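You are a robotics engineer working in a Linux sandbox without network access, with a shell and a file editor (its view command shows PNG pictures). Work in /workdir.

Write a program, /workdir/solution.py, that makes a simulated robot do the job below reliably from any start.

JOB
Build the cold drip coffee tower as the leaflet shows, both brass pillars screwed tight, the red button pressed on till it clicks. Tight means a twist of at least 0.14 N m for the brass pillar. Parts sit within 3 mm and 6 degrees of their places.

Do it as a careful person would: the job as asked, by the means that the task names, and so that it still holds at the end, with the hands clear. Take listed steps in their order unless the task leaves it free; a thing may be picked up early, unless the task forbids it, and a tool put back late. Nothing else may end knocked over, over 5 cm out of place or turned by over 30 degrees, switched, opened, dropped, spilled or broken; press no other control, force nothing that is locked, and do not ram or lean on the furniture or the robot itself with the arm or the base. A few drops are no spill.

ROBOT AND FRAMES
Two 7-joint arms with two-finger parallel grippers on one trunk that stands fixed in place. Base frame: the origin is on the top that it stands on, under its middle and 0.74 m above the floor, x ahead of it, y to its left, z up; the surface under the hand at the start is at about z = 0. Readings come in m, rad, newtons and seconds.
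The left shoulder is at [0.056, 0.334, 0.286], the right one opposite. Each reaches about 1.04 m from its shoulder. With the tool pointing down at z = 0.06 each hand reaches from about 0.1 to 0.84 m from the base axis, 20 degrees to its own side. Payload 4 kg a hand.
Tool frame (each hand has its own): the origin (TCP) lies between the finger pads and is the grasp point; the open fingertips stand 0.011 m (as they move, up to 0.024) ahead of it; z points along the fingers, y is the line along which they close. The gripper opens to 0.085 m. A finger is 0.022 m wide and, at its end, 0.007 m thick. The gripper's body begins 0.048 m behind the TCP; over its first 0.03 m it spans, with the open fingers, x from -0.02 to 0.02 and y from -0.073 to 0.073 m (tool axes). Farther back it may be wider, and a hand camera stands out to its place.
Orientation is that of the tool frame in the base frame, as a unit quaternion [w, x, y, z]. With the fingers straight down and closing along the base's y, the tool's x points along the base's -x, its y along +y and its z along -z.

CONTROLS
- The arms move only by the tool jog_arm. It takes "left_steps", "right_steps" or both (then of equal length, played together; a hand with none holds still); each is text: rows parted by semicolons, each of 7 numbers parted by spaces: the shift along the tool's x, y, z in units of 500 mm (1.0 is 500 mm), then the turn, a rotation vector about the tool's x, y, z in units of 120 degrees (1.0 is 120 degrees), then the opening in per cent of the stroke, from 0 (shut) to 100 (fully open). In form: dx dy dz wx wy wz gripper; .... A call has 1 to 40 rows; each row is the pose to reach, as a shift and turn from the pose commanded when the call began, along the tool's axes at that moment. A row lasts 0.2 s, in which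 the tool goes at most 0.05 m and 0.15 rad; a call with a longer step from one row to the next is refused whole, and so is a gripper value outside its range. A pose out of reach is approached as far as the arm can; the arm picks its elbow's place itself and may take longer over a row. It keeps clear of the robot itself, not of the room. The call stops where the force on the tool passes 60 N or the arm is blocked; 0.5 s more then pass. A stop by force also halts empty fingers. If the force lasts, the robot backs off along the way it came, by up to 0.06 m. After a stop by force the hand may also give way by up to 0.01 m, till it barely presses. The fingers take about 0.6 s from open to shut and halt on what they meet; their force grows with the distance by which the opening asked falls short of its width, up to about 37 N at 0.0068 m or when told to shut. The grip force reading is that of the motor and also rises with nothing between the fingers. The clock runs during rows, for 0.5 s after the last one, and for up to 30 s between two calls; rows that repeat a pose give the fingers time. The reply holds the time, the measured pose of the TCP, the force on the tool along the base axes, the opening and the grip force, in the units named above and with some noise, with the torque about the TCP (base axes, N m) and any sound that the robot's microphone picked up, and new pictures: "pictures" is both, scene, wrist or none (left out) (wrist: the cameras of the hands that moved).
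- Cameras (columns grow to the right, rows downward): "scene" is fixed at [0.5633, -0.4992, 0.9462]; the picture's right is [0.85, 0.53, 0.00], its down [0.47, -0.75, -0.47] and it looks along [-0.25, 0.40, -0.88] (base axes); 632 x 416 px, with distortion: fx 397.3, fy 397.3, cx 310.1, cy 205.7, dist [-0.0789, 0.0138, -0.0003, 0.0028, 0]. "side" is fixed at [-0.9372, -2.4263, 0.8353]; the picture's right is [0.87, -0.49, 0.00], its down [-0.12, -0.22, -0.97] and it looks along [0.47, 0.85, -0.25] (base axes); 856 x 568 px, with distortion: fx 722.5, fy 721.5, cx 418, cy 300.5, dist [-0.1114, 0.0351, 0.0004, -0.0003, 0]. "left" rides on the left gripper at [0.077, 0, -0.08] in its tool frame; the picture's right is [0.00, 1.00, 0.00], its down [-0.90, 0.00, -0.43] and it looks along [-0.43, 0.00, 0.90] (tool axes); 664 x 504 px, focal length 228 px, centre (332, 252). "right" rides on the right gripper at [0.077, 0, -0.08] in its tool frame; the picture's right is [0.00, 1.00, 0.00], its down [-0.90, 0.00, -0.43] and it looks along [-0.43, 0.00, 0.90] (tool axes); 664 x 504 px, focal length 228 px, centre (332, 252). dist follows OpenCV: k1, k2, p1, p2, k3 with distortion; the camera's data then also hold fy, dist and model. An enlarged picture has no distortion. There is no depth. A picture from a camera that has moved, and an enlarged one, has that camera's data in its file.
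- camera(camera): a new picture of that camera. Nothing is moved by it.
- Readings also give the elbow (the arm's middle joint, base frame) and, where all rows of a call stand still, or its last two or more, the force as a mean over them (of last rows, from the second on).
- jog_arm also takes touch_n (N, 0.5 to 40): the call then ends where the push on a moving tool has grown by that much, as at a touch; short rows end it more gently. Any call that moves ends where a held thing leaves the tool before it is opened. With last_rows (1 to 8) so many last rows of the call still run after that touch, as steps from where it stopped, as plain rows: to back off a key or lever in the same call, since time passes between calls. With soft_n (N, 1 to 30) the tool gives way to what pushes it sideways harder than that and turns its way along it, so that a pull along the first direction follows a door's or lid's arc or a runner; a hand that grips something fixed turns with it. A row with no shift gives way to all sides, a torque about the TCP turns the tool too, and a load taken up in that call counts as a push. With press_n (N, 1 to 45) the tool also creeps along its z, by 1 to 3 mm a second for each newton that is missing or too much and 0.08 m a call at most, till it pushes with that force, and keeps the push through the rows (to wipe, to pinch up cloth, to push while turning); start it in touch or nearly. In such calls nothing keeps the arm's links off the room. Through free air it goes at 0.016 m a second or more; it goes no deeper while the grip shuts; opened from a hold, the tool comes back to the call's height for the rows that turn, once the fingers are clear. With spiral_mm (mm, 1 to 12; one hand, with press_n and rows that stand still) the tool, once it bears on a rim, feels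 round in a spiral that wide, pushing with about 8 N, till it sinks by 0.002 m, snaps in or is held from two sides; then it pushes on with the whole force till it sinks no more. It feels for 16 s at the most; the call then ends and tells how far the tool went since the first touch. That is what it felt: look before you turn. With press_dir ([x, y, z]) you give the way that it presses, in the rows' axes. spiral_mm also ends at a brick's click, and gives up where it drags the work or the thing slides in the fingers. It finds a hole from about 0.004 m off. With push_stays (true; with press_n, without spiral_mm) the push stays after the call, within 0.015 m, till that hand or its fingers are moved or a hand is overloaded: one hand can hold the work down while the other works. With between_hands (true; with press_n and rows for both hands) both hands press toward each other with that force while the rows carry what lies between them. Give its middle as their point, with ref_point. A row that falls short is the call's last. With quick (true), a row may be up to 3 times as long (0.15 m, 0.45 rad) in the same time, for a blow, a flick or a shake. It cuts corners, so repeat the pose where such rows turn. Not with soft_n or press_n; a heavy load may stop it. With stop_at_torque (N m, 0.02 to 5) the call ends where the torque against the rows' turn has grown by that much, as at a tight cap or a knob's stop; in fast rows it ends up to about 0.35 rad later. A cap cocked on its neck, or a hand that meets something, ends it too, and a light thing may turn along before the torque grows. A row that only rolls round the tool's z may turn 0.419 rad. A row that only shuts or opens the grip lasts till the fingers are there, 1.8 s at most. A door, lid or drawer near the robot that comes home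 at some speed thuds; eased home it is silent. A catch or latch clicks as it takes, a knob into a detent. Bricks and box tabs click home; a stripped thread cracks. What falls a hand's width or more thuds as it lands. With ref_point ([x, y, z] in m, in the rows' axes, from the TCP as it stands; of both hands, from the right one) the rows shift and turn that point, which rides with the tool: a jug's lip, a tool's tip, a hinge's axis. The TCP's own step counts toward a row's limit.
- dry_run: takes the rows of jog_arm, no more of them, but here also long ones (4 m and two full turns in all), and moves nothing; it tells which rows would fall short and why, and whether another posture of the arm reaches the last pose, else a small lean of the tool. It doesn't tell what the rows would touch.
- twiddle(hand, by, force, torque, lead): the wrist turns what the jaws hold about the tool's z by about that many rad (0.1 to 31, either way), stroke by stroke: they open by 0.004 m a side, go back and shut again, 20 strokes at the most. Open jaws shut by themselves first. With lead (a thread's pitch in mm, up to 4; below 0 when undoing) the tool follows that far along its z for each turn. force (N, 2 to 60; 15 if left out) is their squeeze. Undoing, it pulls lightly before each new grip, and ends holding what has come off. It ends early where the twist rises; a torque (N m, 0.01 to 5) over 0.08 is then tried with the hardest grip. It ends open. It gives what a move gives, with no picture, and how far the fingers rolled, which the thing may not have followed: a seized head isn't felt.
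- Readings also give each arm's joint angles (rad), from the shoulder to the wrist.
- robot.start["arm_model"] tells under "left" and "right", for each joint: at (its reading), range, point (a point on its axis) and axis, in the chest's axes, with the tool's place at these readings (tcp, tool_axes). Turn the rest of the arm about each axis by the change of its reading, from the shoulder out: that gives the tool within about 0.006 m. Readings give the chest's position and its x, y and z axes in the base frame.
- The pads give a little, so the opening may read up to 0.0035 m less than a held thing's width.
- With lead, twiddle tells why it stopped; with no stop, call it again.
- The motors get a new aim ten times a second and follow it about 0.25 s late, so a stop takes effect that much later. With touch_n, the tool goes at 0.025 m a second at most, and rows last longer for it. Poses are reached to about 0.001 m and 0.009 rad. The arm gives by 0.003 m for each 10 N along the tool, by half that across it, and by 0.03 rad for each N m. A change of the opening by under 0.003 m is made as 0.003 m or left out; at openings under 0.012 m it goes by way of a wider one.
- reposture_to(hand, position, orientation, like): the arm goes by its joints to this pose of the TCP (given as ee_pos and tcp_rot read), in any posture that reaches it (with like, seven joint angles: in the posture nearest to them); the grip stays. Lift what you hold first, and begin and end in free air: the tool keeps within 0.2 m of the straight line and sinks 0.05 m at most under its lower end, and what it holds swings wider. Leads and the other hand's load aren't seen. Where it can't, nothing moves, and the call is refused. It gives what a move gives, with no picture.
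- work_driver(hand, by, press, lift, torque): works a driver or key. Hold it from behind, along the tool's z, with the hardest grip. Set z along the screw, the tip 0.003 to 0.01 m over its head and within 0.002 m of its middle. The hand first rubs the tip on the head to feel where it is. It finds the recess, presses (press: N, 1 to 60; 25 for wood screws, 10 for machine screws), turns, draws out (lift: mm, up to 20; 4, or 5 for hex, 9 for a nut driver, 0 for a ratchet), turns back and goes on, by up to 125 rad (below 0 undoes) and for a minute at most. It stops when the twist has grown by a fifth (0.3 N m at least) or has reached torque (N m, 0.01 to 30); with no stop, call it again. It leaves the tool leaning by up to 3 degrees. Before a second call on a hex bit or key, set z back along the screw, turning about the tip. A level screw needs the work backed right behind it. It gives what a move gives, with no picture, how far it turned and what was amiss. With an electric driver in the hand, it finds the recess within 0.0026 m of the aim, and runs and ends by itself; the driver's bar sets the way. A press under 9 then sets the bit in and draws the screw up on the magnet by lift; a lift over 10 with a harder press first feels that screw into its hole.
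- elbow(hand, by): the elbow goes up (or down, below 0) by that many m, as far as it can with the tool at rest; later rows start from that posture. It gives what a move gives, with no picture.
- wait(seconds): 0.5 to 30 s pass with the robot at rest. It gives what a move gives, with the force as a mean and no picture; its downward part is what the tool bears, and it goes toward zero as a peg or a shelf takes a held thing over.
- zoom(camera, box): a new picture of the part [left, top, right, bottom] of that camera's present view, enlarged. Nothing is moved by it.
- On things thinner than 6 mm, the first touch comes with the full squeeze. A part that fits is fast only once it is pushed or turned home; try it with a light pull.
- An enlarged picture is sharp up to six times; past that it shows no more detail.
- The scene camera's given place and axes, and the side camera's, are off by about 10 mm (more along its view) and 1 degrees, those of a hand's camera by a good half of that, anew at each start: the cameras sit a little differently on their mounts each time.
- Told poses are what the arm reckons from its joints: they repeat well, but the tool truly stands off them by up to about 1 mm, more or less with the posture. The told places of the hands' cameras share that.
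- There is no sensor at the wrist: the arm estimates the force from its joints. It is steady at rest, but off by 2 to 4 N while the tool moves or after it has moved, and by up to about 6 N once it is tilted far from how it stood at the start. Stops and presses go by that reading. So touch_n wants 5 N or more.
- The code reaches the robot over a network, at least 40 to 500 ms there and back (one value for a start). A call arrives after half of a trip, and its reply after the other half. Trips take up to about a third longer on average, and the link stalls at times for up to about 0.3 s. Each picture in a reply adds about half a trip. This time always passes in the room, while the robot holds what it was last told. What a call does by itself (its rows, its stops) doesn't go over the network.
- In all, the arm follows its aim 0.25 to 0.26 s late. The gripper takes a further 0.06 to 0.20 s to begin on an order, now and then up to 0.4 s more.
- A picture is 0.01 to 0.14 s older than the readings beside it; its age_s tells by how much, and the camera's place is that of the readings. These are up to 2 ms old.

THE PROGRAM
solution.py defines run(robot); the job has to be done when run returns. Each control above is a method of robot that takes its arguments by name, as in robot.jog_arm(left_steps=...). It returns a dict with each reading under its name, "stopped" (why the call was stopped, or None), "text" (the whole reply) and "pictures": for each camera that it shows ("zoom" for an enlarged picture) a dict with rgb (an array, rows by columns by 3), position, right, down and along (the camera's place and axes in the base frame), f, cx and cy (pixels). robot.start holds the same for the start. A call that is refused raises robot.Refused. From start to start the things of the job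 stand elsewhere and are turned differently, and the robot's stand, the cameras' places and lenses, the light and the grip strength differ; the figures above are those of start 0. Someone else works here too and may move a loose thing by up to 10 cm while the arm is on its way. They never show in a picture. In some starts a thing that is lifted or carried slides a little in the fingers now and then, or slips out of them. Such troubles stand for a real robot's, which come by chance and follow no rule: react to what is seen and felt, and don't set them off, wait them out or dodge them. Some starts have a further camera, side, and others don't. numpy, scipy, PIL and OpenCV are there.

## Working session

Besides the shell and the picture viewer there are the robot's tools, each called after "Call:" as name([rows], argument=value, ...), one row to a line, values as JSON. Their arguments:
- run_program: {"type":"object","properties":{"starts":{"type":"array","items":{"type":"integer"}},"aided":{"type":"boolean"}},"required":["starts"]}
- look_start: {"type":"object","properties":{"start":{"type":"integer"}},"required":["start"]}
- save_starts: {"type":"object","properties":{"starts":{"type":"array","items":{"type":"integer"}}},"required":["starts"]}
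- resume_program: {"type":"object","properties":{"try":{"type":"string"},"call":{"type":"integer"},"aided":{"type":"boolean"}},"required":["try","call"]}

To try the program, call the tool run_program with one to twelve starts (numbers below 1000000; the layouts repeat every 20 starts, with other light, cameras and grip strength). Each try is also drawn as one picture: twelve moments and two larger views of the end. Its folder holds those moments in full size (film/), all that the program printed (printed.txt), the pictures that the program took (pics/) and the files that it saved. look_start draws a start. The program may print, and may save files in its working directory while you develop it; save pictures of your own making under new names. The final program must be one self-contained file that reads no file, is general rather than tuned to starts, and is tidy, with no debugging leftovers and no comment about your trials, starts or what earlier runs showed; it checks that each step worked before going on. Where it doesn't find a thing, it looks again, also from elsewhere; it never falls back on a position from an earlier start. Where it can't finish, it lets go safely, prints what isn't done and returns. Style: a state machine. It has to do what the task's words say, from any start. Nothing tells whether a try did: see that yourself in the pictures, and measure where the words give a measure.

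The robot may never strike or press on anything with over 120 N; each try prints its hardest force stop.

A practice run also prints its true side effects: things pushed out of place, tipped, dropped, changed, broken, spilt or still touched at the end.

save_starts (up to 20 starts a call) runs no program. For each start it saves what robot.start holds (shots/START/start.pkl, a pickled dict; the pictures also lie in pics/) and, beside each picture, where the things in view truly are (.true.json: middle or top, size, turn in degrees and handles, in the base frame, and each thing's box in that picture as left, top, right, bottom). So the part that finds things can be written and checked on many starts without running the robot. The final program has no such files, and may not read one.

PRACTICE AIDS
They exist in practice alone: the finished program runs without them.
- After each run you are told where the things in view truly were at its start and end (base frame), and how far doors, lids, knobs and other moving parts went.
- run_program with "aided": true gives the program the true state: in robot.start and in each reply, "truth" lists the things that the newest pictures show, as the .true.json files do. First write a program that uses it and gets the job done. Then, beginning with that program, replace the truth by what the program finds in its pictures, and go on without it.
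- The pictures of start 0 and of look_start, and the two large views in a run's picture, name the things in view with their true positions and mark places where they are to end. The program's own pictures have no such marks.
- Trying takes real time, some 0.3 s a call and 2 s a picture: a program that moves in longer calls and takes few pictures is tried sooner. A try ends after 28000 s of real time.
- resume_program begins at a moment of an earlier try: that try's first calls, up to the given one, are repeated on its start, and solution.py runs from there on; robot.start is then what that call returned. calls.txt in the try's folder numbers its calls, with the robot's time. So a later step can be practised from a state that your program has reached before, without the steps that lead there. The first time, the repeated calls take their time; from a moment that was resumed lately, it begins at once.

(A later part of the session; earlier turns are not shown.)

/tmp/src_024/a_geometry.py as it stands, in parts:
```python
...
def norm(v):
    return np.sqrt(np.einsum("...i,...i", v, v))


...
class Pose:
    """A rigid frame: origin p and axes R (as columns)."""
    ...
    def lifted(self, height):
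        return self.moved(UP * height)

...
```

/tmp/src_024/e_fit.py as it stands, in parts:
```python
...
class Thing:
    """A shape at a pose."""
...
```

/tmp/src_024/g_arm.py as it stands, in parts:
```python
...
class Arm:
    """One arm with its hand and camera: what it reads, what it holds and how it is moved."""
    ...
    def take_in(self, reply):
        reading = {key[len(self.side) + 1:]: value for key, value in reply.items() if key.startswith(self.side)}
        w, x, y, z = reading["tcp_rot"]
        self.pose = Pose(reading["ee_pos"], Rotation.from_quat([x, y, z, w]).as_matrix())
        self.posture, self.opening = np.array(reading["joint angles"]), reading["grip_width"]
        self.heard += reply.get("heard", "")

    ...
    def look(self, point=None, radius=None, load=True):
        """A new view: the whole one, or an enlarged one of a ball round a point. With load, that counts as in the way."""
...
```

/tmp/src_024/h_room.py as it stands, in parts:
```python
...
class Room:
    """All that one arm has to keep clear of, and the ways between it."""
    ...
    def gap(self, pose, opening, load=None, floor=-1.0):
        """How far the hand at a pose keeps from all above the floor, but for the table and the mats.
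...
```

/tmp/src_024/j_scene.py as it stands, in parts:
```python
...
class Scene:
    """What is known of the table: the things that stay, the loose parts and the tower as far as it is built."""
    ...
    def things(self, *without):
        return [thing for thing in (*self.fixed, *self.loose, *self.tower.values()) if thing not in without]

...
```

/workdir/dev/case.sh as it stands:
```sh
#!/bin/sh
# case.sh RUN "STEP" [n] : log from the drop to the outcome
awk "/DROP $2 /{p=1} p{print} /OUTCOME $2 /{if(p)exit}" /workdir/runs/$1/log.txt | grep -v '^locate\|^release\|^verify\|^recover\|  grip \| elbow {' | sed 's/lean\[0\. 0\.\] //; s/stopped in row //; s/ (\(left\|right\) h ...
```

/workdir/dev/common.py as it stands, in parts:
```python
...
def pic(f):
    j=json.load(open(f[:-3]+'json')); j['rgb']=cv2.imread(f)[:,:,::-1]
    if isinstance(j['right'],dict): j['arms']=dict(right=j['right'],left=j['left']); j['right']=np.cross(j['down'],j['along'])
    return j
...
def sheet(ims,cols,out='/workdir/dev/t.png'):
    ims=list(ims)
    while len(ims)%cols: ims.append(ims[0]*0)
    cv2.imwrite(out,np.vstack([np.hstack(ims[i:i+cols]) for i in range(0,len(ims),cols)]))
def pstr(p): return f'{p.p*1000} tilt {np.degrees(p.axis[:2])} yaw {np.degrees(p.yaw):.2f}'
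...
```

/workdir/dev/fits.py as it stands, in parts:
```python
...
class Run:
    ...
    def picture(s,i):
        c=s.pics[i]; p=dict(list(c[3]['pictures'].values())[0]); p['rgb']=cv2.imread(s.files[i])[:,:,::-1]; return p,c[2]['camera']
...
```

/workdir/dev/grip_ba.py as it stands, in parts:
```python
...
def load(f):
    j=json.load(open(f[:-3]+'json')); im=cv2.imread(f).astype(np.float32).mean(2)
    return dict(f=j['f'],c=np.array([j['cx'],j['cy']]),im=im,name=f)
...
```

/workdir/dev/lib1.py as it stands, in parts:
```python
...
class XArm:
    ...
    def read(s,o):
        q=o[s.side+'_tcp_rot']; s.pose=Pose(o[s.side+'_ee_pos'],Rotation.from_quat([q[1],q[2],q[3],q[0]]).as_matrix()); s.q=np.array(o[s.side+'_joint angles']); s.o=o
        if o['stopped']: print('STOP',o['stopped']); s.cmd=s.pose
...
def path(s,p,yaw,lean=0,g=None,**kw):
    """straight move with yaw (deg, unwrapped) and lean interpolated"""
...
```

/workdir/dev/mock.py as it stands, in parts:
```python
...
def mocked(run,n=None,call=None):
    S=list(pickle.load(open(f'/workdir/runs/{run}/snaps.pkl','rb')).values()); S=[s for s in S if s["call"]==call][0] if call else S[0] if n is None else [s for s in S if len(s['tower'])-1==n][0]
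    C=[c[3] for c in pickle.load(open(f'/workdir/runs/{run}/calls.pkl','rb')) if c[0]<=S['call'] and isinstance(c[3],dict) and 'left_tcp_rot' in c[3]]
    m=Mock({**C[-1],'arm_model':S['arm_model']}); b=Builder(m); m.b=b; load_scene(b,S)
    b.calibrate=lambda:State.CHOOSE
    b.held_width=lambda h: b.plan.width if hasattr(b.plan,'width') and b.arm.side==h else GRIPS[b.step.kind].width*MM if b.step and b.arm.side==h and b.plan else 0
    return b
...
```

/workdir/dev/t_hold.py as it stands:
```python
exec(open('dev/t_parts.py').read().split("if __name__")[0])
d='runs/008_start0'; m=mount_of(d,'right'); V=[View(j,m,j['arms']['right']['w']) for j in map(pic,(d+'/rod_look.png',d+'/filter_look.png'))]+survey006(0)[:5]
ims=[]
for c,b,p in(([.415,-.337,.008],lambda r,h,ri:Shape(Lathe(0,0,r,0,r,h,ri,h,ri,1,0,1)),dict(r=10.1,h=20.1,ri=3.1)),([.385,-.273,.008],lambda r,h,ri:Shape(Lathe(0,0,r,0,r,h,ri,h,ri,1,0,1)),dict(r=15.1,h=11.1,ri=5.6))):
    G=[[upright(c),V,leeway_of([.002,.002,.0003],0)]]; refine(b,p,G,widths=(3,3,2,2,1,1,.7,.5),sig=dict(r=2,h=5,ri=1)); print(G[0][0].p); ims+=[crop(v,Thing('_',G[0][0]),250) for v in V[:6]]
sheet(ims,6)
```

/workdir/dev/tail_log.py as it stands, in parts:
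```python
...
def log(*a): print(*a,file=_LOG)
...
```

```bash
cd /workdir && sed -n 1,222p src/c_shapes.py
```

```text
# -------------------------------------------------------------------- shapes

FULL_OPENING = 0.0853


def finger_reach(opening):
    """How far the finger tips stand ahead of the TCP."""
    return 0.0105 + np.sqrt(0.0575 ** 2 - (0.037 - (FULL_OPENING - opening) / 2) ** 2) - 0.044


def gripper_blocks(opening):
    """Convex blocks (as corners in the tool frame) that cover the gripper as its camera sees it."""
    y, z = opening / 2 / MM, finger_reach(opening) / MM
    slabs = [(11.6, [(y - 0.3, z), (y + 7.2, z), (y + 7.2, z - 38), (y - 0.3, z - 38)]),
             (8.5, [(y + 6, z - 5), (y + 14.5, z - 7), (y + 14.5, z - 40), (y + 6, z - 40)]),
             (14.5, [(y + 0.5, z - 36), (y + 15, z - 33), (y + 34, z - 48), (y + 0.5, z - 48)]),
             (20.5, [(y + 0.5, z - 47), (y + 36, z - 47), (y + 36, z - 62), (40, -90), (5, -90)])]
    blocks = [[(x, side * b, c) for x in (-half, half) for b, c in corners]
              for half, corners in slabs for side in (1, -1)]
    blocks.append([(x, b, c) for x, c in ((-12, -47), (12, -47), (38, -72), (-38, -72)) for b in (-32, 32)])
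    return [np.array(block) * MM for block in blocks]


def hand_boxes(opening):
    """Boxes (middles and half sizes in the tool frame) that hold all of the hand.

    The first four are a finger. The last two hold its round body and the wrist.
    """
    y, z = opening / 2 / MM, finger_reach(opening) / MM
    finger = [(-11.5, 11.5, y, y + 7.2, z - 38, z), (-8.5, 8.5, y, y + 14.5, z - 40, z - 5),
              (-15, 15, y, y + 34, z - 48, z - 31), (-21, 21, y, y + 36, z - 62, z - 47)]
    mirrored = [(a, b, -d, -c, e, f) for a, b, c, d, e, f in finger]
    body = [(-21, 21, -65 - y / 4, 65 + y / 4, -100, -48), (36, 99, -15, 15, -127, -84), (35, 82, -45, 45, -175, -140),
            (-42, 42, -42, 42, -150, -68), (-47, 47, -47, 47, -350, -140)]
    bounds = np.reshape(finger + mirrored + body, (-1, 3, 2)) * MM
    return bounds.mean(axis=2), np.diff(bounds, axis=2)[:, :, 0] / 2


def box_corners(middles, halves):
    return middles[:, None] + halves[:, None] * (2 * np.array(list(np.ndindex(2, 2, 2))) - 1)


def hand_corners(pose, opening):
    return pose.apply(box_corners(*hand_boxes(opening)).reshape(-1, 3))


def finger_tips(pose, opening):
    """The height of the lowest corner of the finger tips."""
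    return hand_corners(pose, opening).reshape(-1, 8, 3)[[0, 4], :, 2].min()


def swept(flat, angles):
    """Points or directions given as (radial, axial), swung round the z axis by the angles."""
    flat, angles = np.broadcast_arrays(np.asarray(flat, float), np.asarray(angles, float)[..., None])
    angles = angles[..., 0]
    return np.stack([flat[..., 0] * np.cos(angles), flat[..., 0] * np.sin(angles), flat[..., 1]], axis=-1)


def spread(length, spacing, least=1):
    """Evenly spaced shares (0 to 1) of a length."""
    count = max(least, int(round(length / spacing)))
    return (np.arange(count) + 0.5) / count


def some(rows, count):
    """At most so many of the rows, taken evenly."""
    return rows[np.linspace(0, len(rows) - 1, min(count, len(rows))).astype(int)]


class Lathe:
    """A turned surface: its outline is a run of radius, height (mm) with the material on its left."""

    def __init__(self, *outline, at=0):
        self.outline = np.reshape(outline, (-1, 2)) * MM
        self.at = EX * at * MM
        self.starts, self.runs = self.outline[:-1], np.diff(self.outline, axis=0)
        self.normals = unit(self.runs[:, ::-1] * [1, -1])

    def creases(self):
        """Along the sharp edges: point, tangent and the normals of the two faces that meet there."""
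        for corner, before, after in zip(self.starts[1:], self.normals, self.normals[1:]):
            if before @ after < 0.95:
                angles = 2 * np.pi * spread(corner[0] + 0.012, 0.001)
                yield np.stack([swept(corner, angles) + self.at, swept((1, 0), angles + np.pi / 2),
                                swept(before, angles), swept(after, angles)], axis=1)

    def limbs(self, eye):
        """The same along the lines where the round faces turn away from the eye."""
        x, y, z = eye - self.at
        for start, run, normal in zip(self.starts, self.runs, self.normals):
            if normal[0] < 0.3 or norm(run) < 0.003:
                continue
            cosine = (start[0] - normal[1] * (z - start[1]) / normal[0]) / max(np.hypot(x, y), 1e-6)
            if abs(cosine) < 0.97:
                angles = np.arctan2(y, x) + np.arccos(cosine) * np.array([[1], [-1]])
                points = swept(start + spread(min(norm(run), 0.048), 0.003)[:, None] * run, angles) + self.at
                rows = np.broadcast_arrays(points, swept(unit(run), angles), *[swept(normal, angles)] * 2)
                yield np.stack(rows, axis=2).reshape(-1, 4, 3)

    def faces(self):
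        """Points all over the surface, with their normals."""
        for start, run, normal in zip(self.starts, self.runs, self.normals):
            for share in spread(norm(run), 0.005, least=int(norm(run) > 0.002)):
                place = start + share * run
                angles = 2 * np.pi * spread(2 * np.pi * place[0], 0.005, least=6)
                yield np.stack([swept(place, angles) + self.at, swept(normal, angles)], axis=1)

    def blocks(self, points, eye):
        """Whether the surface lies between each of the points and the eye."""
        p, d = (points - self.at).T[:, :, None], (eye - points).T[:, :, None]
        (r, z), (dr, dz) = self.starts.T, self.runs.T
        u, v = r * dz + (p[2] - z) * dr, d[2] * dr
        a = (d[0] ** 2 + d[1] ** 2) * dz ** 2 - v ** 2 + 1e-30
        b = (p[0] * d[0] + p[1] * d[1]) * dz ** 2 - u * v
        gap = (u * d[0] - v * p[0]) ** 2 + (u * d[1] - v * p[1]) ** 2 - (dz * (p[0] * d[1] - p[1] * d[0])) ** 2
        hit = np.zeros(gap.shape, bool)
        for sign in (1, -1):
            t = (sign * dz * np.sqrt(np.abs(gap)) - b) / a
            x, y, height = p + np.clip(t, 0, 1) * d
            beside = np.hypot(np.hypot(x, y) - r - dr / 2, height - z - dz / 2)
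            hit |= (gap >= 0) & (t > 0) & (t < 1) & (beside <= np.hypot(dr, dz) / 2)
        return hit.any(axis=1)


class Slab:
    """A board, given in mm, with round holes (place along it, radius)."""

    def __init__(self, length, width, thickness, holes=()):
        self.half = np.array([length, width, thickness]) * MM / 2
        self.middle = UP * self.half[2]
        self.holes = np.reshape(holes, (-1, 2)) * MM
        self.spacing = self.half.max() / 13

    def creases(self):
        for along, a, b in ((EX, EY, UP), (EY, UP, EX), (UP, EX, EY)):
            shares = 2 * spread(2 * along @ self.half, self.spacing) - 1
            for first, second in ((a, b), (b, -a), (-a, -b), (-b, a)):
                points = self.middle + (first + second + shares[:, None] * along) * self.half
                yield np.stack(np.broadcast_arrays(points, along, first, second), axis=1)
        top = 2 * self.half[2] / MM
        for at, r in self.holes / MM:
            yield from Lathe(r + 1, top, r, top, r, 0, r + 1, 0, at=at).creases()

    def limbs(self, eye):
        return ()

    def faces(self):
        for normal, a, b in ((EX, EY, UP), (EY, UP, EX), (UP, EX, EY)):
            s, t = (2 * spread(2 * axis @ self.half, 1.2 * self.spacing) - 1 for axis in (a, b))
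            grid = (s[:, None, None] * a + t[:, None] * b).reshape(-1, 3)
            for side in (normal, -normal):
                points = self.middle + (grid + side) * self.half
                yield np.stack(np.broadcast_arrays(points[~self._in_hole(points).any(axis=1)], side), axis=1)

    def blocks(self, points, eye):
        d = eye - points + 1e-12
        ends = (self.middle + self.half * [[[1]], [[-1]]] - points) / d
        enter, leave = np.maximum(ends.min(axis=0).max(axis=1), 0), np.minimum(ends.max(axis=0).min(axis=1), 1)
        through = self._in_hole(points + enter[:, None] * d) & self._in_hole(points + leave[:, None] * d)
        return (enter < leave) & ~through.any(axis=1)

    def _in_hole(self, points):
        return np.hypot(points[:, :1] - self.holes[:, 0], points[:, 1:2]) < self.holes[:, 1]


class Shape:
    """The form of a thing in its own frame: z up from the middle of its underside."""

    def __init__(self, *bodies, clear=False):
        self.bodies, self.clear = bodies, clear
        self.creases = np.concatenate([rows for body in bodies for rows in body.creases()])
        self.faces = np.concatenate([rows for body in bodies for rows in body.faces()])
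        self.clouds = [np.concatenate([rows[:, 0] for rows in (*body.creases(), *body.faces())]) for body in bodies]
        self.points = np.concatenate(self.clouds)
        self.height = self.points[:, 2].max()
        self.radius = norm(self.points[:, :2]).max()
        self.middle = UP * self.height / 2
        self.size = norm(self.points - self.middle).max()
        self.round = isinstance(bodies[0], Lathe)

    def blocks(self, points, eye):
        return np.any([body.blocks(points, eye) for body in self.bodies], axis=0)

    def outside(self, points):
        """How far the points lie beside the shape's outline, seen along its axis."""
        if self.round:
            return norm(points[..., :2]) - self.radius
        return np.max(np.abs(points[..., :2]) - self.bodies[0].half[:2], axis=-1)

    def edges(self, eye):
        """The edges that the eye sees: points, tangents, outward directions and how surely each shows."""
        rows = np.concatenate([self.creases] + [rows for body in self.bodies for rows in body.limbs(eye)])
        points, tangents, first, second = rows.transpose(1, 0, 2)
        outward = unit(first + second)
        facing = np.sum(rows[:, 2:] * unit(eye - points)[:, None], axis=2)
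        bend = np.sum(first * second, axis=1)
        weights = np.where(facing.min(axis=1) < 1e-3, 1.0, np.where(bend < 0.3, 0.5, 0.25))
        hidden = self.blocks(points + 0.15 * MM * outward, eye)
        weights = np.where(hidden, 0.25 * (self.clear & (bend < 0.3)), weights)
        return [a[weights > 0] for a in (points, tangents, outward, weights)]

    def skin(self, eye):
        """Points on the faces that the eye sees."""
        points, normals = self.faces.transpose(1, 0, 2)
        points = some((points + 0.15 * MM * normals)[np.sum(normals * unit(eye - points), axis=1) > 0.3], 60)
        return points[~self.blocks(points, eye)]

    def fallen_tilts(self):
        """The tilts from upright in which the shape can lie on a flat top."""
        if not self.round:
            return []
        outline = self.bodies[0].outline
        corners = np.vstack([outline, outline * [-1, 1]]) - [0, self.faces[:, 0, 2].mean()]
        corners = corners[ConvexHull(corners).vertices]
        tilts = []
        for a, b in zip(corners, np.roll(corners, -1, axis=0)):
            along = unit(b - a)
            if along[1] > -1e-6 and along[0] < 0.999 and norm(b - a) > 0.007 and a @ along < 0.002 > -b @ along:
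                tilts.append(abs(np.arctan2(along[1], along[0])))
        return tilts
```

```bash
cd /workdir && cat src/d_vision.py | sed -n 1,204p; ls runs/026_start85/pics | head -3; cat runs/026_start85/pics/$(ls runs/026_start85/pics | grep json | sed -n 30p) | head -c 600
```

```text
# -------------------------------------------------------------------- vision

FAR = 9.0
HAND_CAMERA = Pose((0.077, 0, -0.08), Rotation.from_matrix(
    np.array([[0, 1, 0], [-0.9026, 0, -0.4305], [-0.4305, 0, 0.9026]]).T).as_matrix())

# Edges of one half of the open gripper, in mm along the tool's axes: start, end, dark side, samples.
GRIPPER_EDGES = (
    ((-10.63, 42.65, 1.7), (-10.63, 42.65, -24.4), (0, 1, 0), 14),
    ((-10.63, 42.85, -26.38), (-10.63, 44.45, -26.38), (0, 0, 1), 2),
    ((11.43, 43.97, 4.7), (11.43, 43.97, -24.8), (0, -1, 0), 12),
    ((11.43, 49.13, -5.3), (11.43, 49.13, -24.8), (0, 1, 0), 10),
    ((10.29, 43.65, 8.7), (10.29, 44.65, 8.7), (0, 0, -1), 3),
    ((10.65, 8.86, -48.54), (10.65, 14.33, -48.54), (0, 0, -1), 6),
    ((10.65, 6.68, -48.86), (10.65, 1.18, -50.34), (0, 0, -1), 5),
    ((10.65, 15.33, -48.94), (10.65, 15.33, -50.54), (0, -1, 0), 3),
)


def sample(image, uv, interpolation=cv2.INTER_LINEAR):
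    """The image's values at the pixel places uv (rows by columns by 2)."""
    return cv2.remap(image, (uv - 0.5).astype(np.float32), None, interpolation, borderMode=cv2.BORDER_REPLICATE)


class View:
    """A picture of a hand's camera, with the camera's true place and the hand that is in its way."""

    def __init__(self, picture, mount=None, opening=FULL_OPENING, gain=1.0, robot_blocks=()):
        axes = np.array([picture["right"], picture["down"], picture["along"]], float).T
        self.told = Pose(picture["position"], Rotation.from_matrix(axes).as_matrix())
        self.tool = self.told * HAND_CAMERA.inverse()
        self.camera = self.told * (mount or Pose())
        self.f = float(picture["f"])
        self.centre = np.array([picture["cx"], picture["cy"]], float)
        self.rgb = np.asarray(picture["rgb"])
        self.size = np.array(self.rgb.shape[1::-1])
        self.free = self.depth_before([*map(self.tool.apply, gripper_blocks(opening)), *robot_blocks])
        red, green, blue = cv2.split(np.log(self.rgb * np.float32(gain) + np.float32(25)))
        tones = cv2.merge([(red + green + blue) / 3, 0.9 * (red - green), 0.6 * (green - blue)])
        self.tones = cv2.GaussianBlur(tones, (0, 0), 0.8)
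        slope = norm(self.tones[::4, 2::4] - self.tones[::4, :-2:4]) / 2
        self.grain = float(np.percentile(slope, 40)) + 0.001
        self._tensors = {}

    def project(self, points):
        local = self.camera.local(points)
        return self.centre + self.f * local[..., :2] / np.maximum(local[..., 2:], 1e-3)

    def ray(self, uv):
        flat = (np.asarray(uv, float) - self.centre) / self.f
        return np.concatenate([flat, np.ones(flat.shape[:-1] + (1,))], axis=-1) @ self.camera.R.T

    def pixel_size(self, point):
        return max(self.camera.local(point)[2], 0.03) / self.f

    def shows(self, uv, border=3):
        return np.all((uv > border) & (uv < self.size - border), axis=-1)

    def hides(self, points):
        """Which of the points lie behind the robot."""
        uv = np.clip(self.project(points), 0, self.size - 1).astype(int)
        return self.camera.local(points)[..., 2] > self.free[uv[..., 1], uv[..., 0]]

    def depth_before(self, blocks):
        """For each pixel, how far the camera sees before one of the convex blocks is in the way."""
        depth = np.full(self.rgb.shape[:2], FAR, np.float32)
        nearest = [float(self.camera.local(corners)[:, 2].min()) for corners in blocks]
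        for i in np.argsort(nearest)[::-1]:
            corners = blocks[i][self.camera.local(blocks[i])[:, 2] > 0.01]
            if len(corners) > 2:
                hull = cv2.convexHull(np.clip(self.project(corners), -20000, 20000).astype(np.int32))
                cv2.fillConvexPoly(depth, hull, nearest[i])
        return depth

    def masked(self, thing):
        """The same view, with all left out that lies behind the thing."""
        view = copy.copy(self)
        view.free = np.minimum(self.free, self.depth_before([thing.pose.apply(thing.shape.points)]))
        return view

    def shifted(self, shift):
        view = copy.copy(self)
        view.camera = self.camera.moved(shift)
        return view

    def edge_tensor(self, blur):
        """Per pixel the strength and doubled direction of the edge there, as two bytes."""
        blur = 1.4 ** round(np.log(blur) / np.log(1.4))
        if blur not in self._tensors:
            self._tensors[blur] = edge_tensor(cv2.GaussianBlur(self.tones, (0, 0), blur),
                                              (2.5 * self.grain / blur + 0.012) / np.hypot(blur, 1))
        return self._tensors[blur]


def edge_tensor(tones, floor):
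    gx = cv2.Sobel(tones, cv2.CV_32F, 1, 0, scale=1 / 8)
    gy = cv2.Sobel(tones, cv2.CV_32F, 0, 1, scale=1 / 8)
    total = np.ones((1, 3), np.float32)
    xx, yy, xy = (cv2.transform(a * b, total) for a, b in ((gx, gx), (gy, gy), (gx, gy)))
    power = xx + yy + 1e-12
    strength = np.sqrt(power)
    gain = strength / (strength + np.float32(floor)) / power
    return np.uint8(128.5 + 127 * cv2.merge([(xx - yy) * gain, 2 * xy * gain]))


def likeness(tones, colour):
    """How near (0 to 1) the tones come to a colour."""
    shade, sheen, stray = np.float32(colour)
    offset, run = (tones - shade) / stray, (sheen - shade) / stray
    offset -= np.clip(offset @ run / (run @ run), 0, 1)[..., None] * run
    return np.exp(-0.5 * np.sum(offset ** 2, axis=-1))


def edge_response(tensor, uv, normals):
    """How plainly (-1 to 1) edges with these normals show at the places uv."""
    x, y = normals.T
    first, second = cv2.split((sample(tensor, uv) - np.float32(128)) / 127)
    return first * (x * x - y * y) + second * (2 * x * y)


def image_normals(view, points, tangents):
    uv = view.project(points)
    along = unit(view.project(points + 1e-4 * tangents) - uv)
    return uv, np.stack([-along[:, 1], along[:, 0]], axis=1)


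def find_edges(view, uv, normals, reach, brightening=False):
    """For each place, how far along its normal the likeliest edge lies (pixels), and how plain it is."""
    step = 0.5 if reach < 8 else 1.0
    offsets = np.arange(-np.ceil(reach) - 3, np.ceil(reach) + 3.01, step)
    across = normals[:, None, ::-1] * [-1, 1]
    line = uv[:, None] + offsets[:, None] * normals[:, None]
    profile = sum(sample(view.tones, line + k * across, cv2.INTER_CUBIC) for k in (-1.5, 0, 1.5)) / 3
    span = int(round(1 / step))
    slope = (profile[:, 2 * span:] - profile[:, :-2 * span]) / 2
    slope = np.maximum(slope[:, :, 0], 0) if brightening else norm(slope)
    offsets = offsets[span:-span][1:-1]
    before, here, after = slope[:, :-2], slope[:, 1:-1], slope[:, 2:]
    plain = here ** 2 / (here ** 2 + (2.5 * view.grain) ** 2)
    merit = ((here >= before) & (here > after)) * plain * here ** 0.35 * np.exp(-(offsets / reach) ** 2)
    best = np.argmax(merit, axis=1)[:, None]
    a, b, c, plain, merit = (np.take_along_axis(v, best, 1)[:, 0] for v in (before, here, after, plain, merit))
    found = offsets[best[:, 0]] + step * np.clip(0.5 * (a - c) / np.minimum(a - 2 * b + c, -1e-9), -1, 1)
    return found, plain * (merit > 0) * (np.abs(found) < 1.5 * reach)


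def edge_jacobian(view, points, normals, pivot):
    """How the points move along their image normals with a shift, and a turn about the pivot."""
    local = view.camera.local(points)
    inward = -np.sum(normals * local[:, :2], axis=1) / local[:, 2]
    pull = (np.column_stack([normals, inward]) * view.f / local[:, 2:]) @ view.camera.R.T
    return np.hstack([pull, np.cross(points - pivot, pull)])


def calibrate(views):
    """The camera's offset from its told place, from pictures that show the hand's own open fingers."""
    rows = [(np.array(a) + t * np.subtract(b, a), np.subtract(b, a), dark)
            for a, b, dark, count in GRIPPER_EDGES for t in np.linspace(0, 1, count)]
    half = np.array(rows, float) * MM
    points, tangents, dark = np.concatenate([half, half * [1, -1, 1]]).transpose(1, 0, 2)

    def outline(view, mount):
        view.camera = view.told * mount
        placed = view.tool.apply(points)
        uv, normals = image_normals(view, placed, unit(tangents) @ view.tool.R.T)
        darker = view.project(view.tool.apply(points + 0.1 * dark)) - uv
        return placed, uv, -normals * np.sign(np.sum(darker * normals, axis=1))[:, None]

    steps = np.arange(-21, 21.1, 1.2) * MM
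    shifts = np.stack(np.meshgrid(steps, steps, steps), axis=-1).reshape(-1, 3)
    score = 0
    for view in views:
        placed, _, normals = outline(view, Pose())
        light = cv2.GaussianBlur(view.tones[:, :, 0].copy(), (0, 0), 0.011 * view.f)
        slope = cv2.merge([cv2.Sobel(light, cv2.CV_32F, 1, 0), cv2.Sobel(light, cv2.CV_32F, 0, 1)])
        places = (view.project(placed - (part @ view.told.R.T)[:, None]) for part in np.split(shifts, len(steps)))
        score += view.f * np.concatenate([np.sum(np.sum(sample(slope, uv) * normals, axis=2) * view.shows(uv, 0), axis=1)
                                          for uv in places])
    mount = Pose(shifts[np.argmax(score)])
    for reach in (5, 4, 3, 2, 1.5, 1.2, 1, 1, 1):
        stiffness = np.diag([0, 0, 0] + [(reach / np.radians(1.5)) ** 2] * 3)
        A, b, fitting = stiffness + np.eye(6), stiffness @ np.append(np.zeros(3), -turn_vector(mount.R)), []
        for view in views:
            placed, uv, normals = outline(view, mount)
            pixels = reach * view.f / 228
            found, plain = find_edges(view, uv, normals, pixels, brightening=True)
            weight = plain * view.shows(uv) / (1 + (found / (0.3 * pixels)) ** 2) / 0.3 ** 2
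            J = -edge_jacobian(view, placed, normals, view.camera.p) @ np.kron(np.eye(2), view.told.R)
            A, b = A + J.T @ (J * weight[:, None]), b + J.T @ (weight * found)
            fitting.append(np.mean((np.abs(found) < 0.004 * view.f) & (plain > 0.3)))
        change = np.linalg.solve(A, b)
        mount = Pose(mount.p + change[:3], turn(change[3:]) @ mount.R)
    return mount, float(np.mean(fitting))


def white_balance(view):
    """The gains of red, green and blue that give the table's wood its known colour."""
    table = ground_grid((0.05, -0.5), (0.62, 0.5), 0.01).reshape(-1, 3)
    table = table[view.shows(view.project(table)) & ~view.hides(table)]
    rgb = sample(view.rgb, view.project(table)[None])[0] + 1.0
    warmth = np.log(rgb[:, 0] / rgb[:, 2])
    return np.array([140, 105, 75]) / np.median(rgb[warmth > np.mean(np.percentile(warmth, [15, 90]))], axis=0)
000_left.json
000_left.png
000_right.json
{"position": [0.2593, 0.1494, 0.2353], "right": [-0.7674, 0.6412, 0.0007], "down": [0.5791, 0.6926, 0.43], "along": [0.2753, 0.3304, -0.9029], "f": 520.6, "cx": 337.6, "cy": 319.7, "age_s": 0.039}
```

```bash
cd /workdir && cat > dev/drops.py <<'EOF'
"""the forced drops of a batch as offline cases"""
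exec(open('/workdir/dev/fits.py').read())
import re,ast
_NAMES={'coaster':'coaster','carafe':'glass carafe','collar':'collar','deck':'deck','finial':'finial','chamber':'chamber','filter':'filter','spreader':'spreader','seat':'seat','rod':'rod','tank':'water tank','lid':'lid','pillar':'brass pillar','button':'button'}
class Case:
    def __init__(s,R,name,n,state,at):
        s.R,s.name,s.n,s.state,s.at=R,name,n,state,at; s.kind=name.split()[-1]
        S=pickle.load(open(R.d+'/snaps.pkl','rb')); s.S=S[min([k for k in S if k>n],default=max(S))]; s.scene=sc=Scene(); T=lambda k,p,R:Thing(k,Pose(p,R))
        sc.fixed=[T(*t) for t in s.S['fixed']]; sc.loose=[T(*t) for t in s.S['loose']]; sc.tower={k:T(*t) for k,t in s.S['tower'].items()}; sc.low,sc.high=np.array(s.S['low']),np.array(s.S['high'])
        s.idx=[i for i,c in enumerate(R.pics) if c[0]>n]; s.true=None
        for i in s.idx[:8]:
            for t in R.pics[i][3].get('truth',()):
                if _NAMES[s.kind] in t['name'] and 'centre' in t and s.true is None and all(norm(o.middle-t['centre'])>.006 for o in sc.things() if o.kind==s.kind): s.true=t
    def view(s,j):
        R=s.R; i=s.idx[j]; p,side=R.picture(i); n=R.pics[i][0]
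        last=[c[3] for c in R.calls if c[0]<n and isinstance(c[3],dict) and 'left_tcp_rot' in c[3]][-1]
        st={**last,'arm_model':s.S['arm_model']}; rob=type('r',(),dict(start=st))(); arms={h:Arm(rob,h) for h in('right','left')}; arms['left'].other,arms['right'].other=arms['right'],arms['left']
        a=arms[side]; a.mount,a.gain=R.mount[side],R.gain[side]; a.picture=lambda *x,**k:p; v=a.look(); v.gain=a.gain; v.side=side; return v
    def __repr__(s): return f'{s.R.d[-2:]} {s.name} {s.state} at {(s.at*1000).round()} -> '+(f'{(np.array(s.true["centre"])*1000).round()} tilt {s.true["tilt"]} yaw {s.true["yaw"]}' if s.true else '?')
def cases(pattern):
    for d in sorted(glob.glob(f'/workdir/runs/{pattern}')):
        R=Run(os.path.basename(d))
        for m in re.finditer(r'DROP (.*?) #(\d+) (\w+) row \d+ at \[(.*?)\]',open(d+'/log.txt').read()):
            yield Case(R,m[1],int(m[2]),m[3],np.array(m[4].split(),float)/1000)
EOF
cat > /tmp/c1.py <<'EOF'
exec(open('/workdir/dev/drops.py').read())
C=list(cases('026_start*'))
for c in C:
    if c.true is None or c.true['tilt']>8 or c.true['centre'][2]>.06 or norm((c.at-c.true['centre'])[:2])>.06: print(c)
print(len(C)); print(C[3].true)
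EOF
OMP_NUM_THREADS=1 python3 /tmp/c1.py
```

```text
81 carafe carry at [ 334. -334.  169.] -> [ 367. -404.   36.] tilt 0 yaw 98.0
81 chamber carry at [195.  47. 282.] -> [-149.  -46.   25.] tilt 98 yaw -1.0
81 rod carry at [ 304. -351.  251.] -> [ 351. -409.   11.] tilt 90 yaw 12.0
81 tank carry at [ 195. -389.  320.] -> [ 265. -361.   37.] tilt 90 yaw 134.0
82 lower deck pick at [240. 435.  75.] -> [242. 371.  20.] tilt 0 yaw -89.0
82 chamber carry at [128.  61. 324.] -> [240. 147.  24.] tilt 98 yaw -159.0
82 seat carry at [255. -96. 333.] -> [ 255. -160.   28.] tilt 0 yaw 154.0
82 tank carry at [150.   4. 284.] -> [ 100. -168.   23.] tilt 0 yaw 154.0
83 carafe carry at [334.  43. 215.] -> [197.  -6.  28.] tilt 90 yaw -28.0
83 first pillar carry at [470. 196. 202.] -> ?
83 seat pick at [217. -79.  92.] -> [239. -60.  18.] tilt 36 yaw 127.0
83 rod carry at [ 354. -199.  237.] -> [ 351. -173.   11.] tilt 90 yaw -162.0
84 carafe carry at [152.  82. 198.] -> [135. 283.  28.] tilt 0 yaw -68.0
84 first pillar pick at [370. 245. 103.] -> ?
84 second pillar carry at [262. 180. 298.] -> [186. 191.  11.] tilt 87 yaw -153.0
85 second pillar carry at [437. 237. 200.] -> [454. 202.  17.] tilt 90 yaw -18.0
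85 chamber carry at [309. -64. 205.] -> [348.   1.  25.] tilt 98 yaw 83.0
85 first finial carry at [485. 105. 307.] -> [414.  78.  11.] tilt 0 yaw -61.0
85 seat carry at [350.  78. 292.] -> [365. 157.  18.] tilt 36 yaw 110.0
85 rod carry at [ 401. -303.  204.] -> [ 376. -369.    9.] tilt 99 yaw -25.0
86 coaster carry at [300. 194. 167.] -> [260. 262.  21.] tilt 0 yaw -94.0
86 collar carry at [244. 156. 184.] -> [282. 240.  21.] tilt 164 yaw -99.0
86 first pillar pick at [424. 239. 102.] -> ?
87 coaster carry at [322. 158. 205.] -> [285. 214.  21.] tilt 0 yaw -91.0
87 carafe carry at [304.  79. 215.] -> [348.   8.  46.] tilt 0 yaw -172.0
87 collar carry at [ 408. -176.  208.] -> [ 442. -254.   67.] tilt 0 yaw -12.0
87 first pillar carry at [301.  59. 234.] -> ?
89 carafe carry at [280.  81. 192.] -> [124. 115.  28.] tilt 90 yaw -162.0
89 first pillar carry at [454. 203. 201.] -> ?
89 second pillar carry at [456. 258. 185.] -> [419. 295.  17.] tilt 90 yaw 61.0
90 coaster carry at [276.  90. 170.] -> [243. 174.  21.] tilt 0 yaw -84.0
90 lower deck pick at [299. 276.  73.] -> [292. 339.  20.] tilt 0 yaw -83.0
90 first pillar carry at [408. 176. 234.] -> ?
90 upper deck carry at [332. 259. 255.] -> [354. 302.  17.] tilt 9 yaw -100.0
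80
{'name': 'walnut deck', 'centre': [0.26, 0.332, 0.02], 'size': [0.152, 0.06, 0.008], 'yaw': -92.0, 'tilt': 0, 'foot_top_z': [0.016, 0.024]}
```

```bash
cd /workdir && grep -n -B12 -A8 "passed its limit" runs/026_start81/log.txt | cut -c1-230 | sed 's/ real[0-9]* cpu[0-9]* mb[0-9]*//' | head -30; echo; grep -n -B6 -A3 "fell short" runs/026_start84/log.txt | cut -c1-260| sed 's/ real[0-9]* cpu[0-9]* mb[0-9]*//'; sh dev/case.sh 026_start84 "second pillar" 40
```

```text
366-release upper deck left #444 t1080.7
367-verify upper deck left #446 t1083.7
368-  TRUTH [((234, 1, 104), 0, -59.0), ((234, 1, 178), 0, -59.0)]
369-  fit#449 side_view deck[233.4   1.2 101.7] lean[0. 0.] yaw 120.6 d[-0.5  0.5  1.9] tool-d[-0.7  0.2 -1.9] ev[0.73]
370-  fit#449 inspect deck[233.9   0.4 173.5] lean[ 0.1 -0.3] yaw 120.7 d[-0.3 -0.3 -1.1] tool-d[0.1 0.4 1.1] ev[0.72, 0.77]
371-OUTCOME upper deck ok
372-== approach first finial left #449 t1085.1
373-  plan right yaw 160 open 42 q [ 0.13  0.56 -0.9   1.9   0.54  0.95 -1.63]
374-locate first finial right #451 t1098.7
375-  fit#453 refind finial[346.  -64.1   0. ] lean[0. 0.] d[-0.6 -0.1  0. ] tool-d[-0.5  0.4 -0. ] ev[0.86]
376-  near 0.86 finial[346.  -64.1  -0.2] lean[0. 0.]
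377-pick first finial right #453 t1098.7
378:  #454 t1101.7 jog_arm {} p[347.7 -59.9  88.8] F[1.3, 0.5, -0.7] w41.6 g0.0 stops so far: 1, the hardest at 71 N | stopped in row 3 (right hand): the force on the tool passed its limit at 71 N (the readings are from after the 
379:  !! Trouble the right arm stopped: stopped in row 3 (right hand): the force on the tool passed its limit at 71 N (the readings are from after the stop); the commanded pose is now the measured one
380-recover first finial right #454 t1101.7
381-  #455 t1102.8 jog_arm {} p[348.1 -59.5  90.9] F[-0.4, 0.9, 0.4] w41.6 g0.0 stops so far: 1, the hardest at 71 N
382-  #456 t1104.1 jog_arm {} p[349.1 -61.3 156.8] F[-0.2, 0.6, 0.4] w41.6 g0.0 stops so far: 1, the hardest at 71 N
383-== approach first finial right #456 t1104.1
384-  #457 t1106.0 elbow {'hand': 'right', 'by': 0.02857238152353303} p[348.8 -61.3 156.8] F[-1.7, 3.0, 1.3] w41.6 g0.0 stops so far: 1, the hardest at 71 N
385-  #458 t1110.7 jog_arm {} p[ 263.  -278.1  249.1] F[0.8, 0.6, -0.1] w84.8 g0.0 stops so far: 1, the hardest at 71 N
386-  #459 t1115.7 jog_arm {} p[345.6 -64.7 154.9] F[1.7, 0.2, 1.3] w41.6 g0.0 stops so far: 1, the hardest at 71 N
387-  plan left yaw -150 open 42 q [ 0.66  0.62 -0.45  1.58  0.3   1.01 -1.72]

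94-  search carafe 0.12 carafe[225.6  36.1  22.7] lean[ 0.1 -1.2] [5s]
95-  #97 t169.1 elbow {'hand': 'left', 'by': 0.06507133211828864} p[503.3 414.7 340. ] F[0.4, 0.1, 1.2] w85.3 g0.0 
96-  search carafe 0.47 carafe[132.8 283.5   2. ] lean[ 3.  -0.2] [34s]
97-  near 0.65 carafe[135.8 283.1   0.1] lean[-0.2 -0.1]
98-== approach carafe right #121 t225.6
99-  #125 t247.4 jog_arm {} p[150.5 276.8 228.9] F[0.0, 0.3, 0.4] w79.9 g0.1 right hand out of reach, approached as far as the arm can: row 26 (row 26: the arm would meet the other arm; short by 0.037 m and 0.0 rad)
100:  !! Trouble the right arm stopped: it fell short
101-recover carafe right #125 t247.4
102-== approach carafe right #127 t249.7
103-  #128 t258.9 jog_arm {} p[323.3 299.9 298.4] F[-0.6, 1.2, 1.3] w85.3 g0.1 left hand out of reach, approached as far as the arm can: row 15 (row 15: the arm would meet the other arm; short by 0.037 m and 0.0 rad)
104:  !! Trouble the left arm stopped: it fell short
105-recover carafe right #128 t258.9
106-== approach carafe right #130 t260.5
107-  plan left yaw 160 open 80 q [-2.18 -0.5  -2.3   2.15 -0.24  1.22  0.41]
 DROP second pillar #328 carry row 12 at [262.2 180.1 297.5]
 !! Slip the pillar slipped out of the fingers
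search second pillar left #330 t670.7
 TRUTH [((186, 191, 11), 87, -153.0)]
 search pillar 0.60 pillar[205.1 152.2 8.7] lean[-24.8 51.6] [8s]
 near 0.66 pillar[204.9 152.3 8.7] lean[-24.9 51.6]
== approach second pillar left #337 t673.0
 plan right yaw -64 open 42 q [ 1.06 0.7 -0.45 1.42 0.31 1.07 0.45]
 fit#341 refind pillar[205.7 152.6 8.9] lean[-24.9 51.6] d[ 0.8 0.3 -0.1] tool-d[-0. 0.8 0.1] ev[0.62]
 near 0.38 pillar[190.3 185. -0.3] lean[0. 0.]
pick second pillar right #341 t697.1
 fit#343 measure_part pillar[205.6 152.3 8.7] lean[-24.8 51.6] d[-0.1 -0.3 -0.2] tool-d[-0.2 -0.2 0.2] ev[0.65]
 #346 t701.9 jog_arm {'touch_n': 12} p[187.9 189.9 27.3] F[0.8, -0.4, 0.8] w41.6 g0.0 
carry second pillar right #348 t704.2
 load#349 pillar[206. 151.4 47.6] lean[-24.8 51.6] tool-d[-0.5 0.2 1.5] -0.1:[0.59] -1.5:[0.65] -8.2:[0.28] -15.2:[0.16] -23.0:[0.05] -31.9:[-0.01]
 yaw 8 q [-0.45 1.54 -1.51 2.09 -0.29 0.21 1.88] grip 17.6
align second pillar right #350 t710.0
 load#351 pillar[327.3 107.3 248.3] lean[-0.3 -0.2] tool-d[-0. 0. 0.] -0.3:[0.61] -0.7:[0.63] -5.0:[0.28] -15.5:[0.12] -24.3:[0.14] -29.8:[0.15]
 fit#352 track_tower deck[210.3 102.4 100.2] yaw 20.1 d[ 2.6 1.6 -0.2] tool-d[-0.2 2.9 0.8] ev[0.0]
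 search deck 0.46 deck[207.1 101.4 99.8] yaw 19.3 [1s]
carry second pillar right #354 t710.0
 load#355 pillar[327.3 107.3 248.3] lean[-0.3 -0.2] tool-d[-0. 0. 0.] -0.1:[0.6] -0.4:[0.63] -5.0:[0.27] -13.4:[0.11] -24.3:[0.1] -30.1:[0.16]
 yaw -66 q [-0.36 1.47 -1.44 1.87 -0.31 0.54 1.87] grip 17.6
align second pillar right #356 t714.0
 load#357 pillar[329.8 118.6 245.9] lean[0.1 0.2] tool-d[-0. 0. -0.] 0.2:[0.55] -0.1:[0.6] -5.0:[0.23] -14.4:[0.13] -24.3:[0.17] -29.6:[0.17]
 fit#358 track_tower deck[207.1 101.4 99.8] yaw 19.3 d[0. 0. 0.] tool-d[0. 0. 0.] ev[0.0]
 search deck 0.45 deck[207.2 101.2 99.7] yaw 19.2 [1s]
carry second pillar right #360 t714.0
 load#361 pillar[329.8 118.6 245.9] lean[0.1 0.2] tool-d[-0. 0. -0.] 0.1:[0.56] -0.1:[0.61] -5.2:[0.21] -14.5:[0.12] -24.5:[0.16] -29.6:[0.17]
 yaw -66 q [-0.36 1.47 -1.44 1.87 -0.31 0.54 1.87] grip 17.6
align second pillar right #362 t716.3
 load#363 pillar[329.8 118.7 247. ] lean[0.1 0.2] tool-d[0. 0. 0.] -0.1:[0.57] -0.5:[0.62] -5.0:[0.27] -14.7:[0.14] -23.9:[0.16] -29.9:[0.18]
 fit#364 track_tower deck[207.2 101.2 99.7] yaw 19.2 d[0. 0. 0.] tool-d[0. 0. 0.] ev[0.0]
 search deck 0.38 deck[206.6 99.7 99.5] yaw 13.0 [1s]
carry second pillar right #366 t716.3
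 load#367 pillar[329.8 118.7 247. ] lean[0.1 0.2] tool-d[0. 0. 0.] -0.1:[0.55] -0.6:[0.6] -5.0:[0.27] -14.8:[0.13] -24.1:[0.15] -30.2:[0.16]
 yaw 0 q [-0.38 1.48 -1.44 1.87 -0.3 0.56 1.87] grip 17.6
align second pillar right #368 t718.9
 load#369 pillar[330.1 111.5 246.3] lean[ 0.2 -0.1] tool-d[ 0. -0. -0.] 0.1:[0.58] -0.0:[0.6] -5.9:[0.24] -15.2:[0.13] -23.4:[0.18] -29.3:[0.17]
 fit#370 track_tower deck[206.6 99.7 99.5] yaw 13.0 d[0. 0. 0.] tool-d[0. 0. 0.] ev[0.0]
```

```bash
cd /workdir && cat > /tmp/c2.py <<'EOF'
exec(open('/workdir/dev/mock.py').read())
b=mocked('026_start81',call=449)
C=pickle.load(open('/workdir/runs/026_start81/calls.pkl','rb'))
c=[c for c in C if c[0]==454][0]; print(c[2]); print(c[3]['text'][:1500])
p=[c for c in C if c[0]==451][0][3]
arm=b.arms[0]; arm.take_in(p); b.arms[1].take_in(p); print(pstr(arm.pose),arm.posture)
room=b.scene.room(arm)
for z in (.155,.12,.1,.08,.06,.03):
    P=arm.pose.lifted(z-arm.pose.p[2]); 
    print(z,[(t.kind,round(Room(arm,[t],np.array([1,1]),True).gap(P,.042)*1000,1)) for t in b.scene.things() if Room(arm,[t],np.array([1,1]),True).gap(P,.042)<.029])
print(arm.joints)
EOF
OMP_NUM_THREADS=1 python3 /tmp/c2.py; ls runs/026_start81/f45*
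```

```text
{'right_steps': '-0.000609 0.000320 0.063425 0.000142 -0.000477 -0.000070 49.237984;-0.001218 0.000639 0.126851 0.000284 -0.000955 -0.000139 49.237984;-0.001827 0.000959 0.190276 0.000426 -0.001432 -0.000209 49.237984'}
time: 1101.7
left_ee_pos: [0.2631, 0.179, 0.2491]
left_tcp_rot: [0.136, 0.694, 0.695, -0.133]
left_wrist_force: [-2.4, -0.6, 0.7]
left_ft_torque: [0.24, -0.45, 0.23]
left_grip_width: 0.0853
left_gripper_force: 0.0
left_joint angles: [0.042, -0.145, -0.108, 2.272, -0.471, 1.004, -1.466]
left_elbow: [-0.0011, 0.3381, 0.7018]
right_ee_pos: [0.3477, -0.0599, 0.0888]
right_tcp_rot: [-0.014, 0.985, -0.168, -0.021]
right_wrist_force: [1.3, 0.5, -0.7]
right_ft_torque: [-0.02, 0.22, 0.1]
right_grip_width: 0.0416
right_gripper_force: 0.0
right_joint angles: [0.161, 0.684, -0.813, 1.965, 0.637, 0.771, -1.672]
right_elbow: [0.32, -0.295, 0.6149]
right joints allow a turn about the tool's z of: [3.142, -5.411]
chest position: [-0.0, 0.0, 0.286]
chest axes: [[1.0, 0.0001, 0.0], [-0.0001, 1.0, 0.0], [0.0, 0.0, 1.0]]
stops so far: 1, the hardest at 71 N
stopped in row 3 (right hand): the force on the tool passed its limit at 71 N (the readings are from after the stop); the commanded pose is now the measured one
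[346.8 -63.7 155.2] tilt [ 0.206 -0.153] yaw -20.04 [ 0.126  0.557 -0.899  1.899  0.538  0.948 -1.627]
0.155 []
0.12 [('deck', np.float64(11.4))]
0.1 [('deck', np.float64(8.0))]
0.08 [('deck', np.float64(8.0))]
0.06 [('finial', np.float64(23.0)), ('deck', np.float64(22.5)), ('deck', np.float64(7.9))]
0.03 [('leaflet', np.float64(23.6)), ('finial', np.float64(11.7)), ('deck', np.float64(8.1)), ('pillar', np.float64(28.1)), ('deck', np.float64(2.8))]
[[ 0.06  -0.33   0.158]
 [ 0.061 -0.335  0.286]
 [ 0.172 -0.328  0.465]
 [ 0.277 -0.31   0.646]
 [ 0.321 -0.145  0.527]
 [ 0.346 -0.063  0.465]
 [ 0.346 -0.063  0.297]]
runs/026_start81/f453_refind_finial64.jpg
```

```bash
cd /workdir && ls runs/008_start3/ | head -30; ls runs/026_start81/film | head -20; ls runs/026_start81/pics | awk -F_ '{print $2}' | sort | uniq -c; sed -n 1,200p src/b_chain.py | head -60
```

```text
cal_left.json
cal_left.png
cal_right.json
cal_right.png
calls.txt
film
film.png
hand180.json
hand180.png
hand180b.json
hand180b.png
hand90.json
hand90.png
hand90b.json
hand90b.png
log.txt
pics
printed.txt
solution.py
00_0s.png
01_36s.png
02_98s.png
03_158s.png
04_235s.png
05_324s.png
06_407s.png
07_632s.png
08_964s.png
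09_1262s.png
10_1400s.png
11_1636s.png
     52 left.json
     52 left.png
     61 right.json
     61 right.png
      1 scene.json
      1 scene.png
      1 side.json
      1 side.png
    244 zoom.json
    244 zoom.png


# ---------------------------------------------------------------- kinematics

class Chain:
    """Forward and inverse kinematics of one arm, from the model that the robot gives."""

    def __init__(self, model, chest):
        self.points = chest.apply(model["point"])
        self.axes = unit(np.array(model["axis"]) @ chest.R.T)
        self.tool = chest * Pose(model["tcp"], Rotation.from_matrix(np.array(model["tool_axes"]).T).as_matrix())
        self.limits = np.array(model["range"])
        points, axes, p, R = self.forward(-np.array([model["at"]]))
        self.points, self.axes, self.tool = points[0], axes[0], Pose(p[0], R[0])
        self.signs = np.sign(self.axes.sum(axis=1))
        self.shoulder = np.append(self.points[0, :2], self.points[1, 2])
        self.upper, self.fore = np.diff(self.points[[1, 3, 5], 2])
        self.hand = self.tool.p[2] - self.points[5, 2]

    def forward(self, q):
        """For postures q (n by 7): the joints' points and axes, the tool's place and axes."""
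        n = len(q)
        turns = turn((q[:, :, None] * self.axes).reshape(-1, 3)).reshape(n, 7, 3, 3)
        R, t = np.tile(np.eye(3), (n, 1, 1)), np.zeros((n, 3))
        points, axes = np.empty((n, 7, 3)), np.empty((n, 7, 3))
        for j in range(7):
            points[:, j] = R @ self.points[j] + t
            axes[:, j] = R @ self.axes[j]
            R = R @ turns[:, j]
            t = points[:, j] - R @ self.points[j]
        return points, axes, R @ self.tool.p + t, R @ self.tool.R

    def step(self, q, p, R):
        """One least-motion step of postures q toward a pose, as the arm itself makes it."""
        points, axes, at, now = self.forward(q)
        twist = R @ now.transpose(0, 2, 1)
        error = np.hstack([p - at, (twist[:, [2, 0, 1], [1, 2, 0]] - twist[:, [1, 2, 0], [2, 0, 1]]) / 2])
        J = np.concatenate([np.cross(axes, at[:, None] - points), axes], axis=2)
        gain = np.linalg.solve(J.transpose(0, 2, 1) @ J + 1e-5 * np.eye(6), error[:, :, None])
        return q + (J @ gain)[:, :, 0], norm(error)

    def follow(self, q, poses):
        """The postures that the arm takes along the poses, or None where it loses them."""
        q, postures = np.array([q], float), []
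        for pose in poses:
            for _ in range(3):
                q, error = self.step(q, pose.p, pose.R)
                if error[0] < 0.004:
                    break
            else:
                return None
            postures.append(q[0])
        return np.array(postures)

    def rising(self, q):
        """The postures through which the elbow goes up as far as it can while the tool rests."""
        _, _, p, R = self.forward(q[None])
        postures = [q]
        for _ in range(60):
            points, axes = (rows[0] for rows in self.forward(q[None])[:2])
```

```bash
cd /workdir && cat > /tmp/c3.py <<'EOF'
exec(open('/workdir/dev/common.py').read())
ims=[]
for n in ('hand90b','hand180b'):
    p=pic(f'runs/008_start3/{n}.png'); j=json.load(open(f'runs/008_start3/{n}.json')); print({k:(v if k!='rgb' else 0) for k,v in j.items()})
    ims.append((255*(p['rgb'][:,:,::-1]/255.)**.6).astype(np.uint8))
sheet(ims,2)
EOF
python3 /tmp/c3.py; cat dev/show_head.py | head -5; ls dev/t_hold.py; grep -n "hand" runs/008_start3/solution.py | tail -12
```

```text
{'position': [0.3289, -0.1752, 0.2401], 'right': {'p': [0.3297, -0.0702, 0.2761], 'R': [[-0.003145015725078637, -0.999994999975, 0.0003300016500082381], [-0.42087210436052175, 0.0016230081150405695, 0.907118535592678], [-0.907114535572678, 0.0027140135700678414, -0.4208751043755217]], 'w': 0.0852}, 'down': [0.0013, -0.0094, 1.0], 'along': [0.0015, 1.0, 0.0094], 'f': 454.9, 'cx': 332.0, 'cy': 240.6, 'age_s': 0.043, 'left': {'p': [0.3299, 0.1202, 0.1697], 'R': [[0.002828842995212577, -0.9999959988076447, -4.00119235532178e-06], [-0.9999919976152895, -0.002828842995212577, 0.0028288429952125736], [-0.0028288429952125736, -4.00119235532178e-06, -0.9999959988076448]], 'w': 0.0168}}
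{'position': [0.3289, -0.1752, 0.2401], 'right': {'p': [0.3297, -0.0702, 0.2761], 'R': [[-0.003145015725078637, -0.999994999975, 0.0003300016500082381], [-0.42087210436052175, 0.0016230081150405695, 0.907118535592678], [-0.907114535572678, 0.0027140135700678414, -0.4208751043755217]], 'w': 0.0852}, 'down': [0.0013, -0.0094, 1.0], 'along': [0.0015, 1.0, 0.0094], 'f': 454.9, 'cx': 332.0, 'cy': 240.6, 'age_s': 0.052, 'left': {'p': [0.3301, 0.1197, 0.1701], 'R': [[0.9999980000040002, 1.999996000008001e-06, -0.0019999960000080005], [-1.999996000008001e-06, -0.9999980000040002, -0.0019999960000080005], [-0.0019999960000080005, 0.0019999960000080005, -0.9999960000080003]], 'w': 0.0468}}
LOG={}
def keep(name,o):
    for k,p in o['pictures'].items():
        p=dict(p); cv2.imwrite(name+'.png',p.pop('rgb')[:,:,::-1]); p={a:np.asarray(b).tolist() for a,b in p.items()}
        for s,A in ARMS.items(): p[s]=dict(p=A.pose.p.tolist(),R=A.pose.R.tolist(),w=A.o[s+'_grip_width'])
dev/t_hold.py
117:        self.hand = self.tool.p[2] - self.points[5, 2]
153:        reach = pose.p - self.hand * pose.axis - self.shoulder
209:        o=s.r.reposture_to(hand=s.side,position=T.p.tolist(),orientation=[w,x,y,z],like=q.tolist())
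271:        for yaw in (180,90): L.path([.33,.12,.17],yaw); keep(f'hand{yaw}',R.zoom([.33,.12,.27],1.6))
272:        L.path([.33,.12,.17],90,g=20); keep(f'hand90b',R.zoom([.33,.12,.25],2))
273:        L.path([.33,.12,.17],180,g=55); keep(f'hand180b',R.zoom([.33,.12,.25],2))
```

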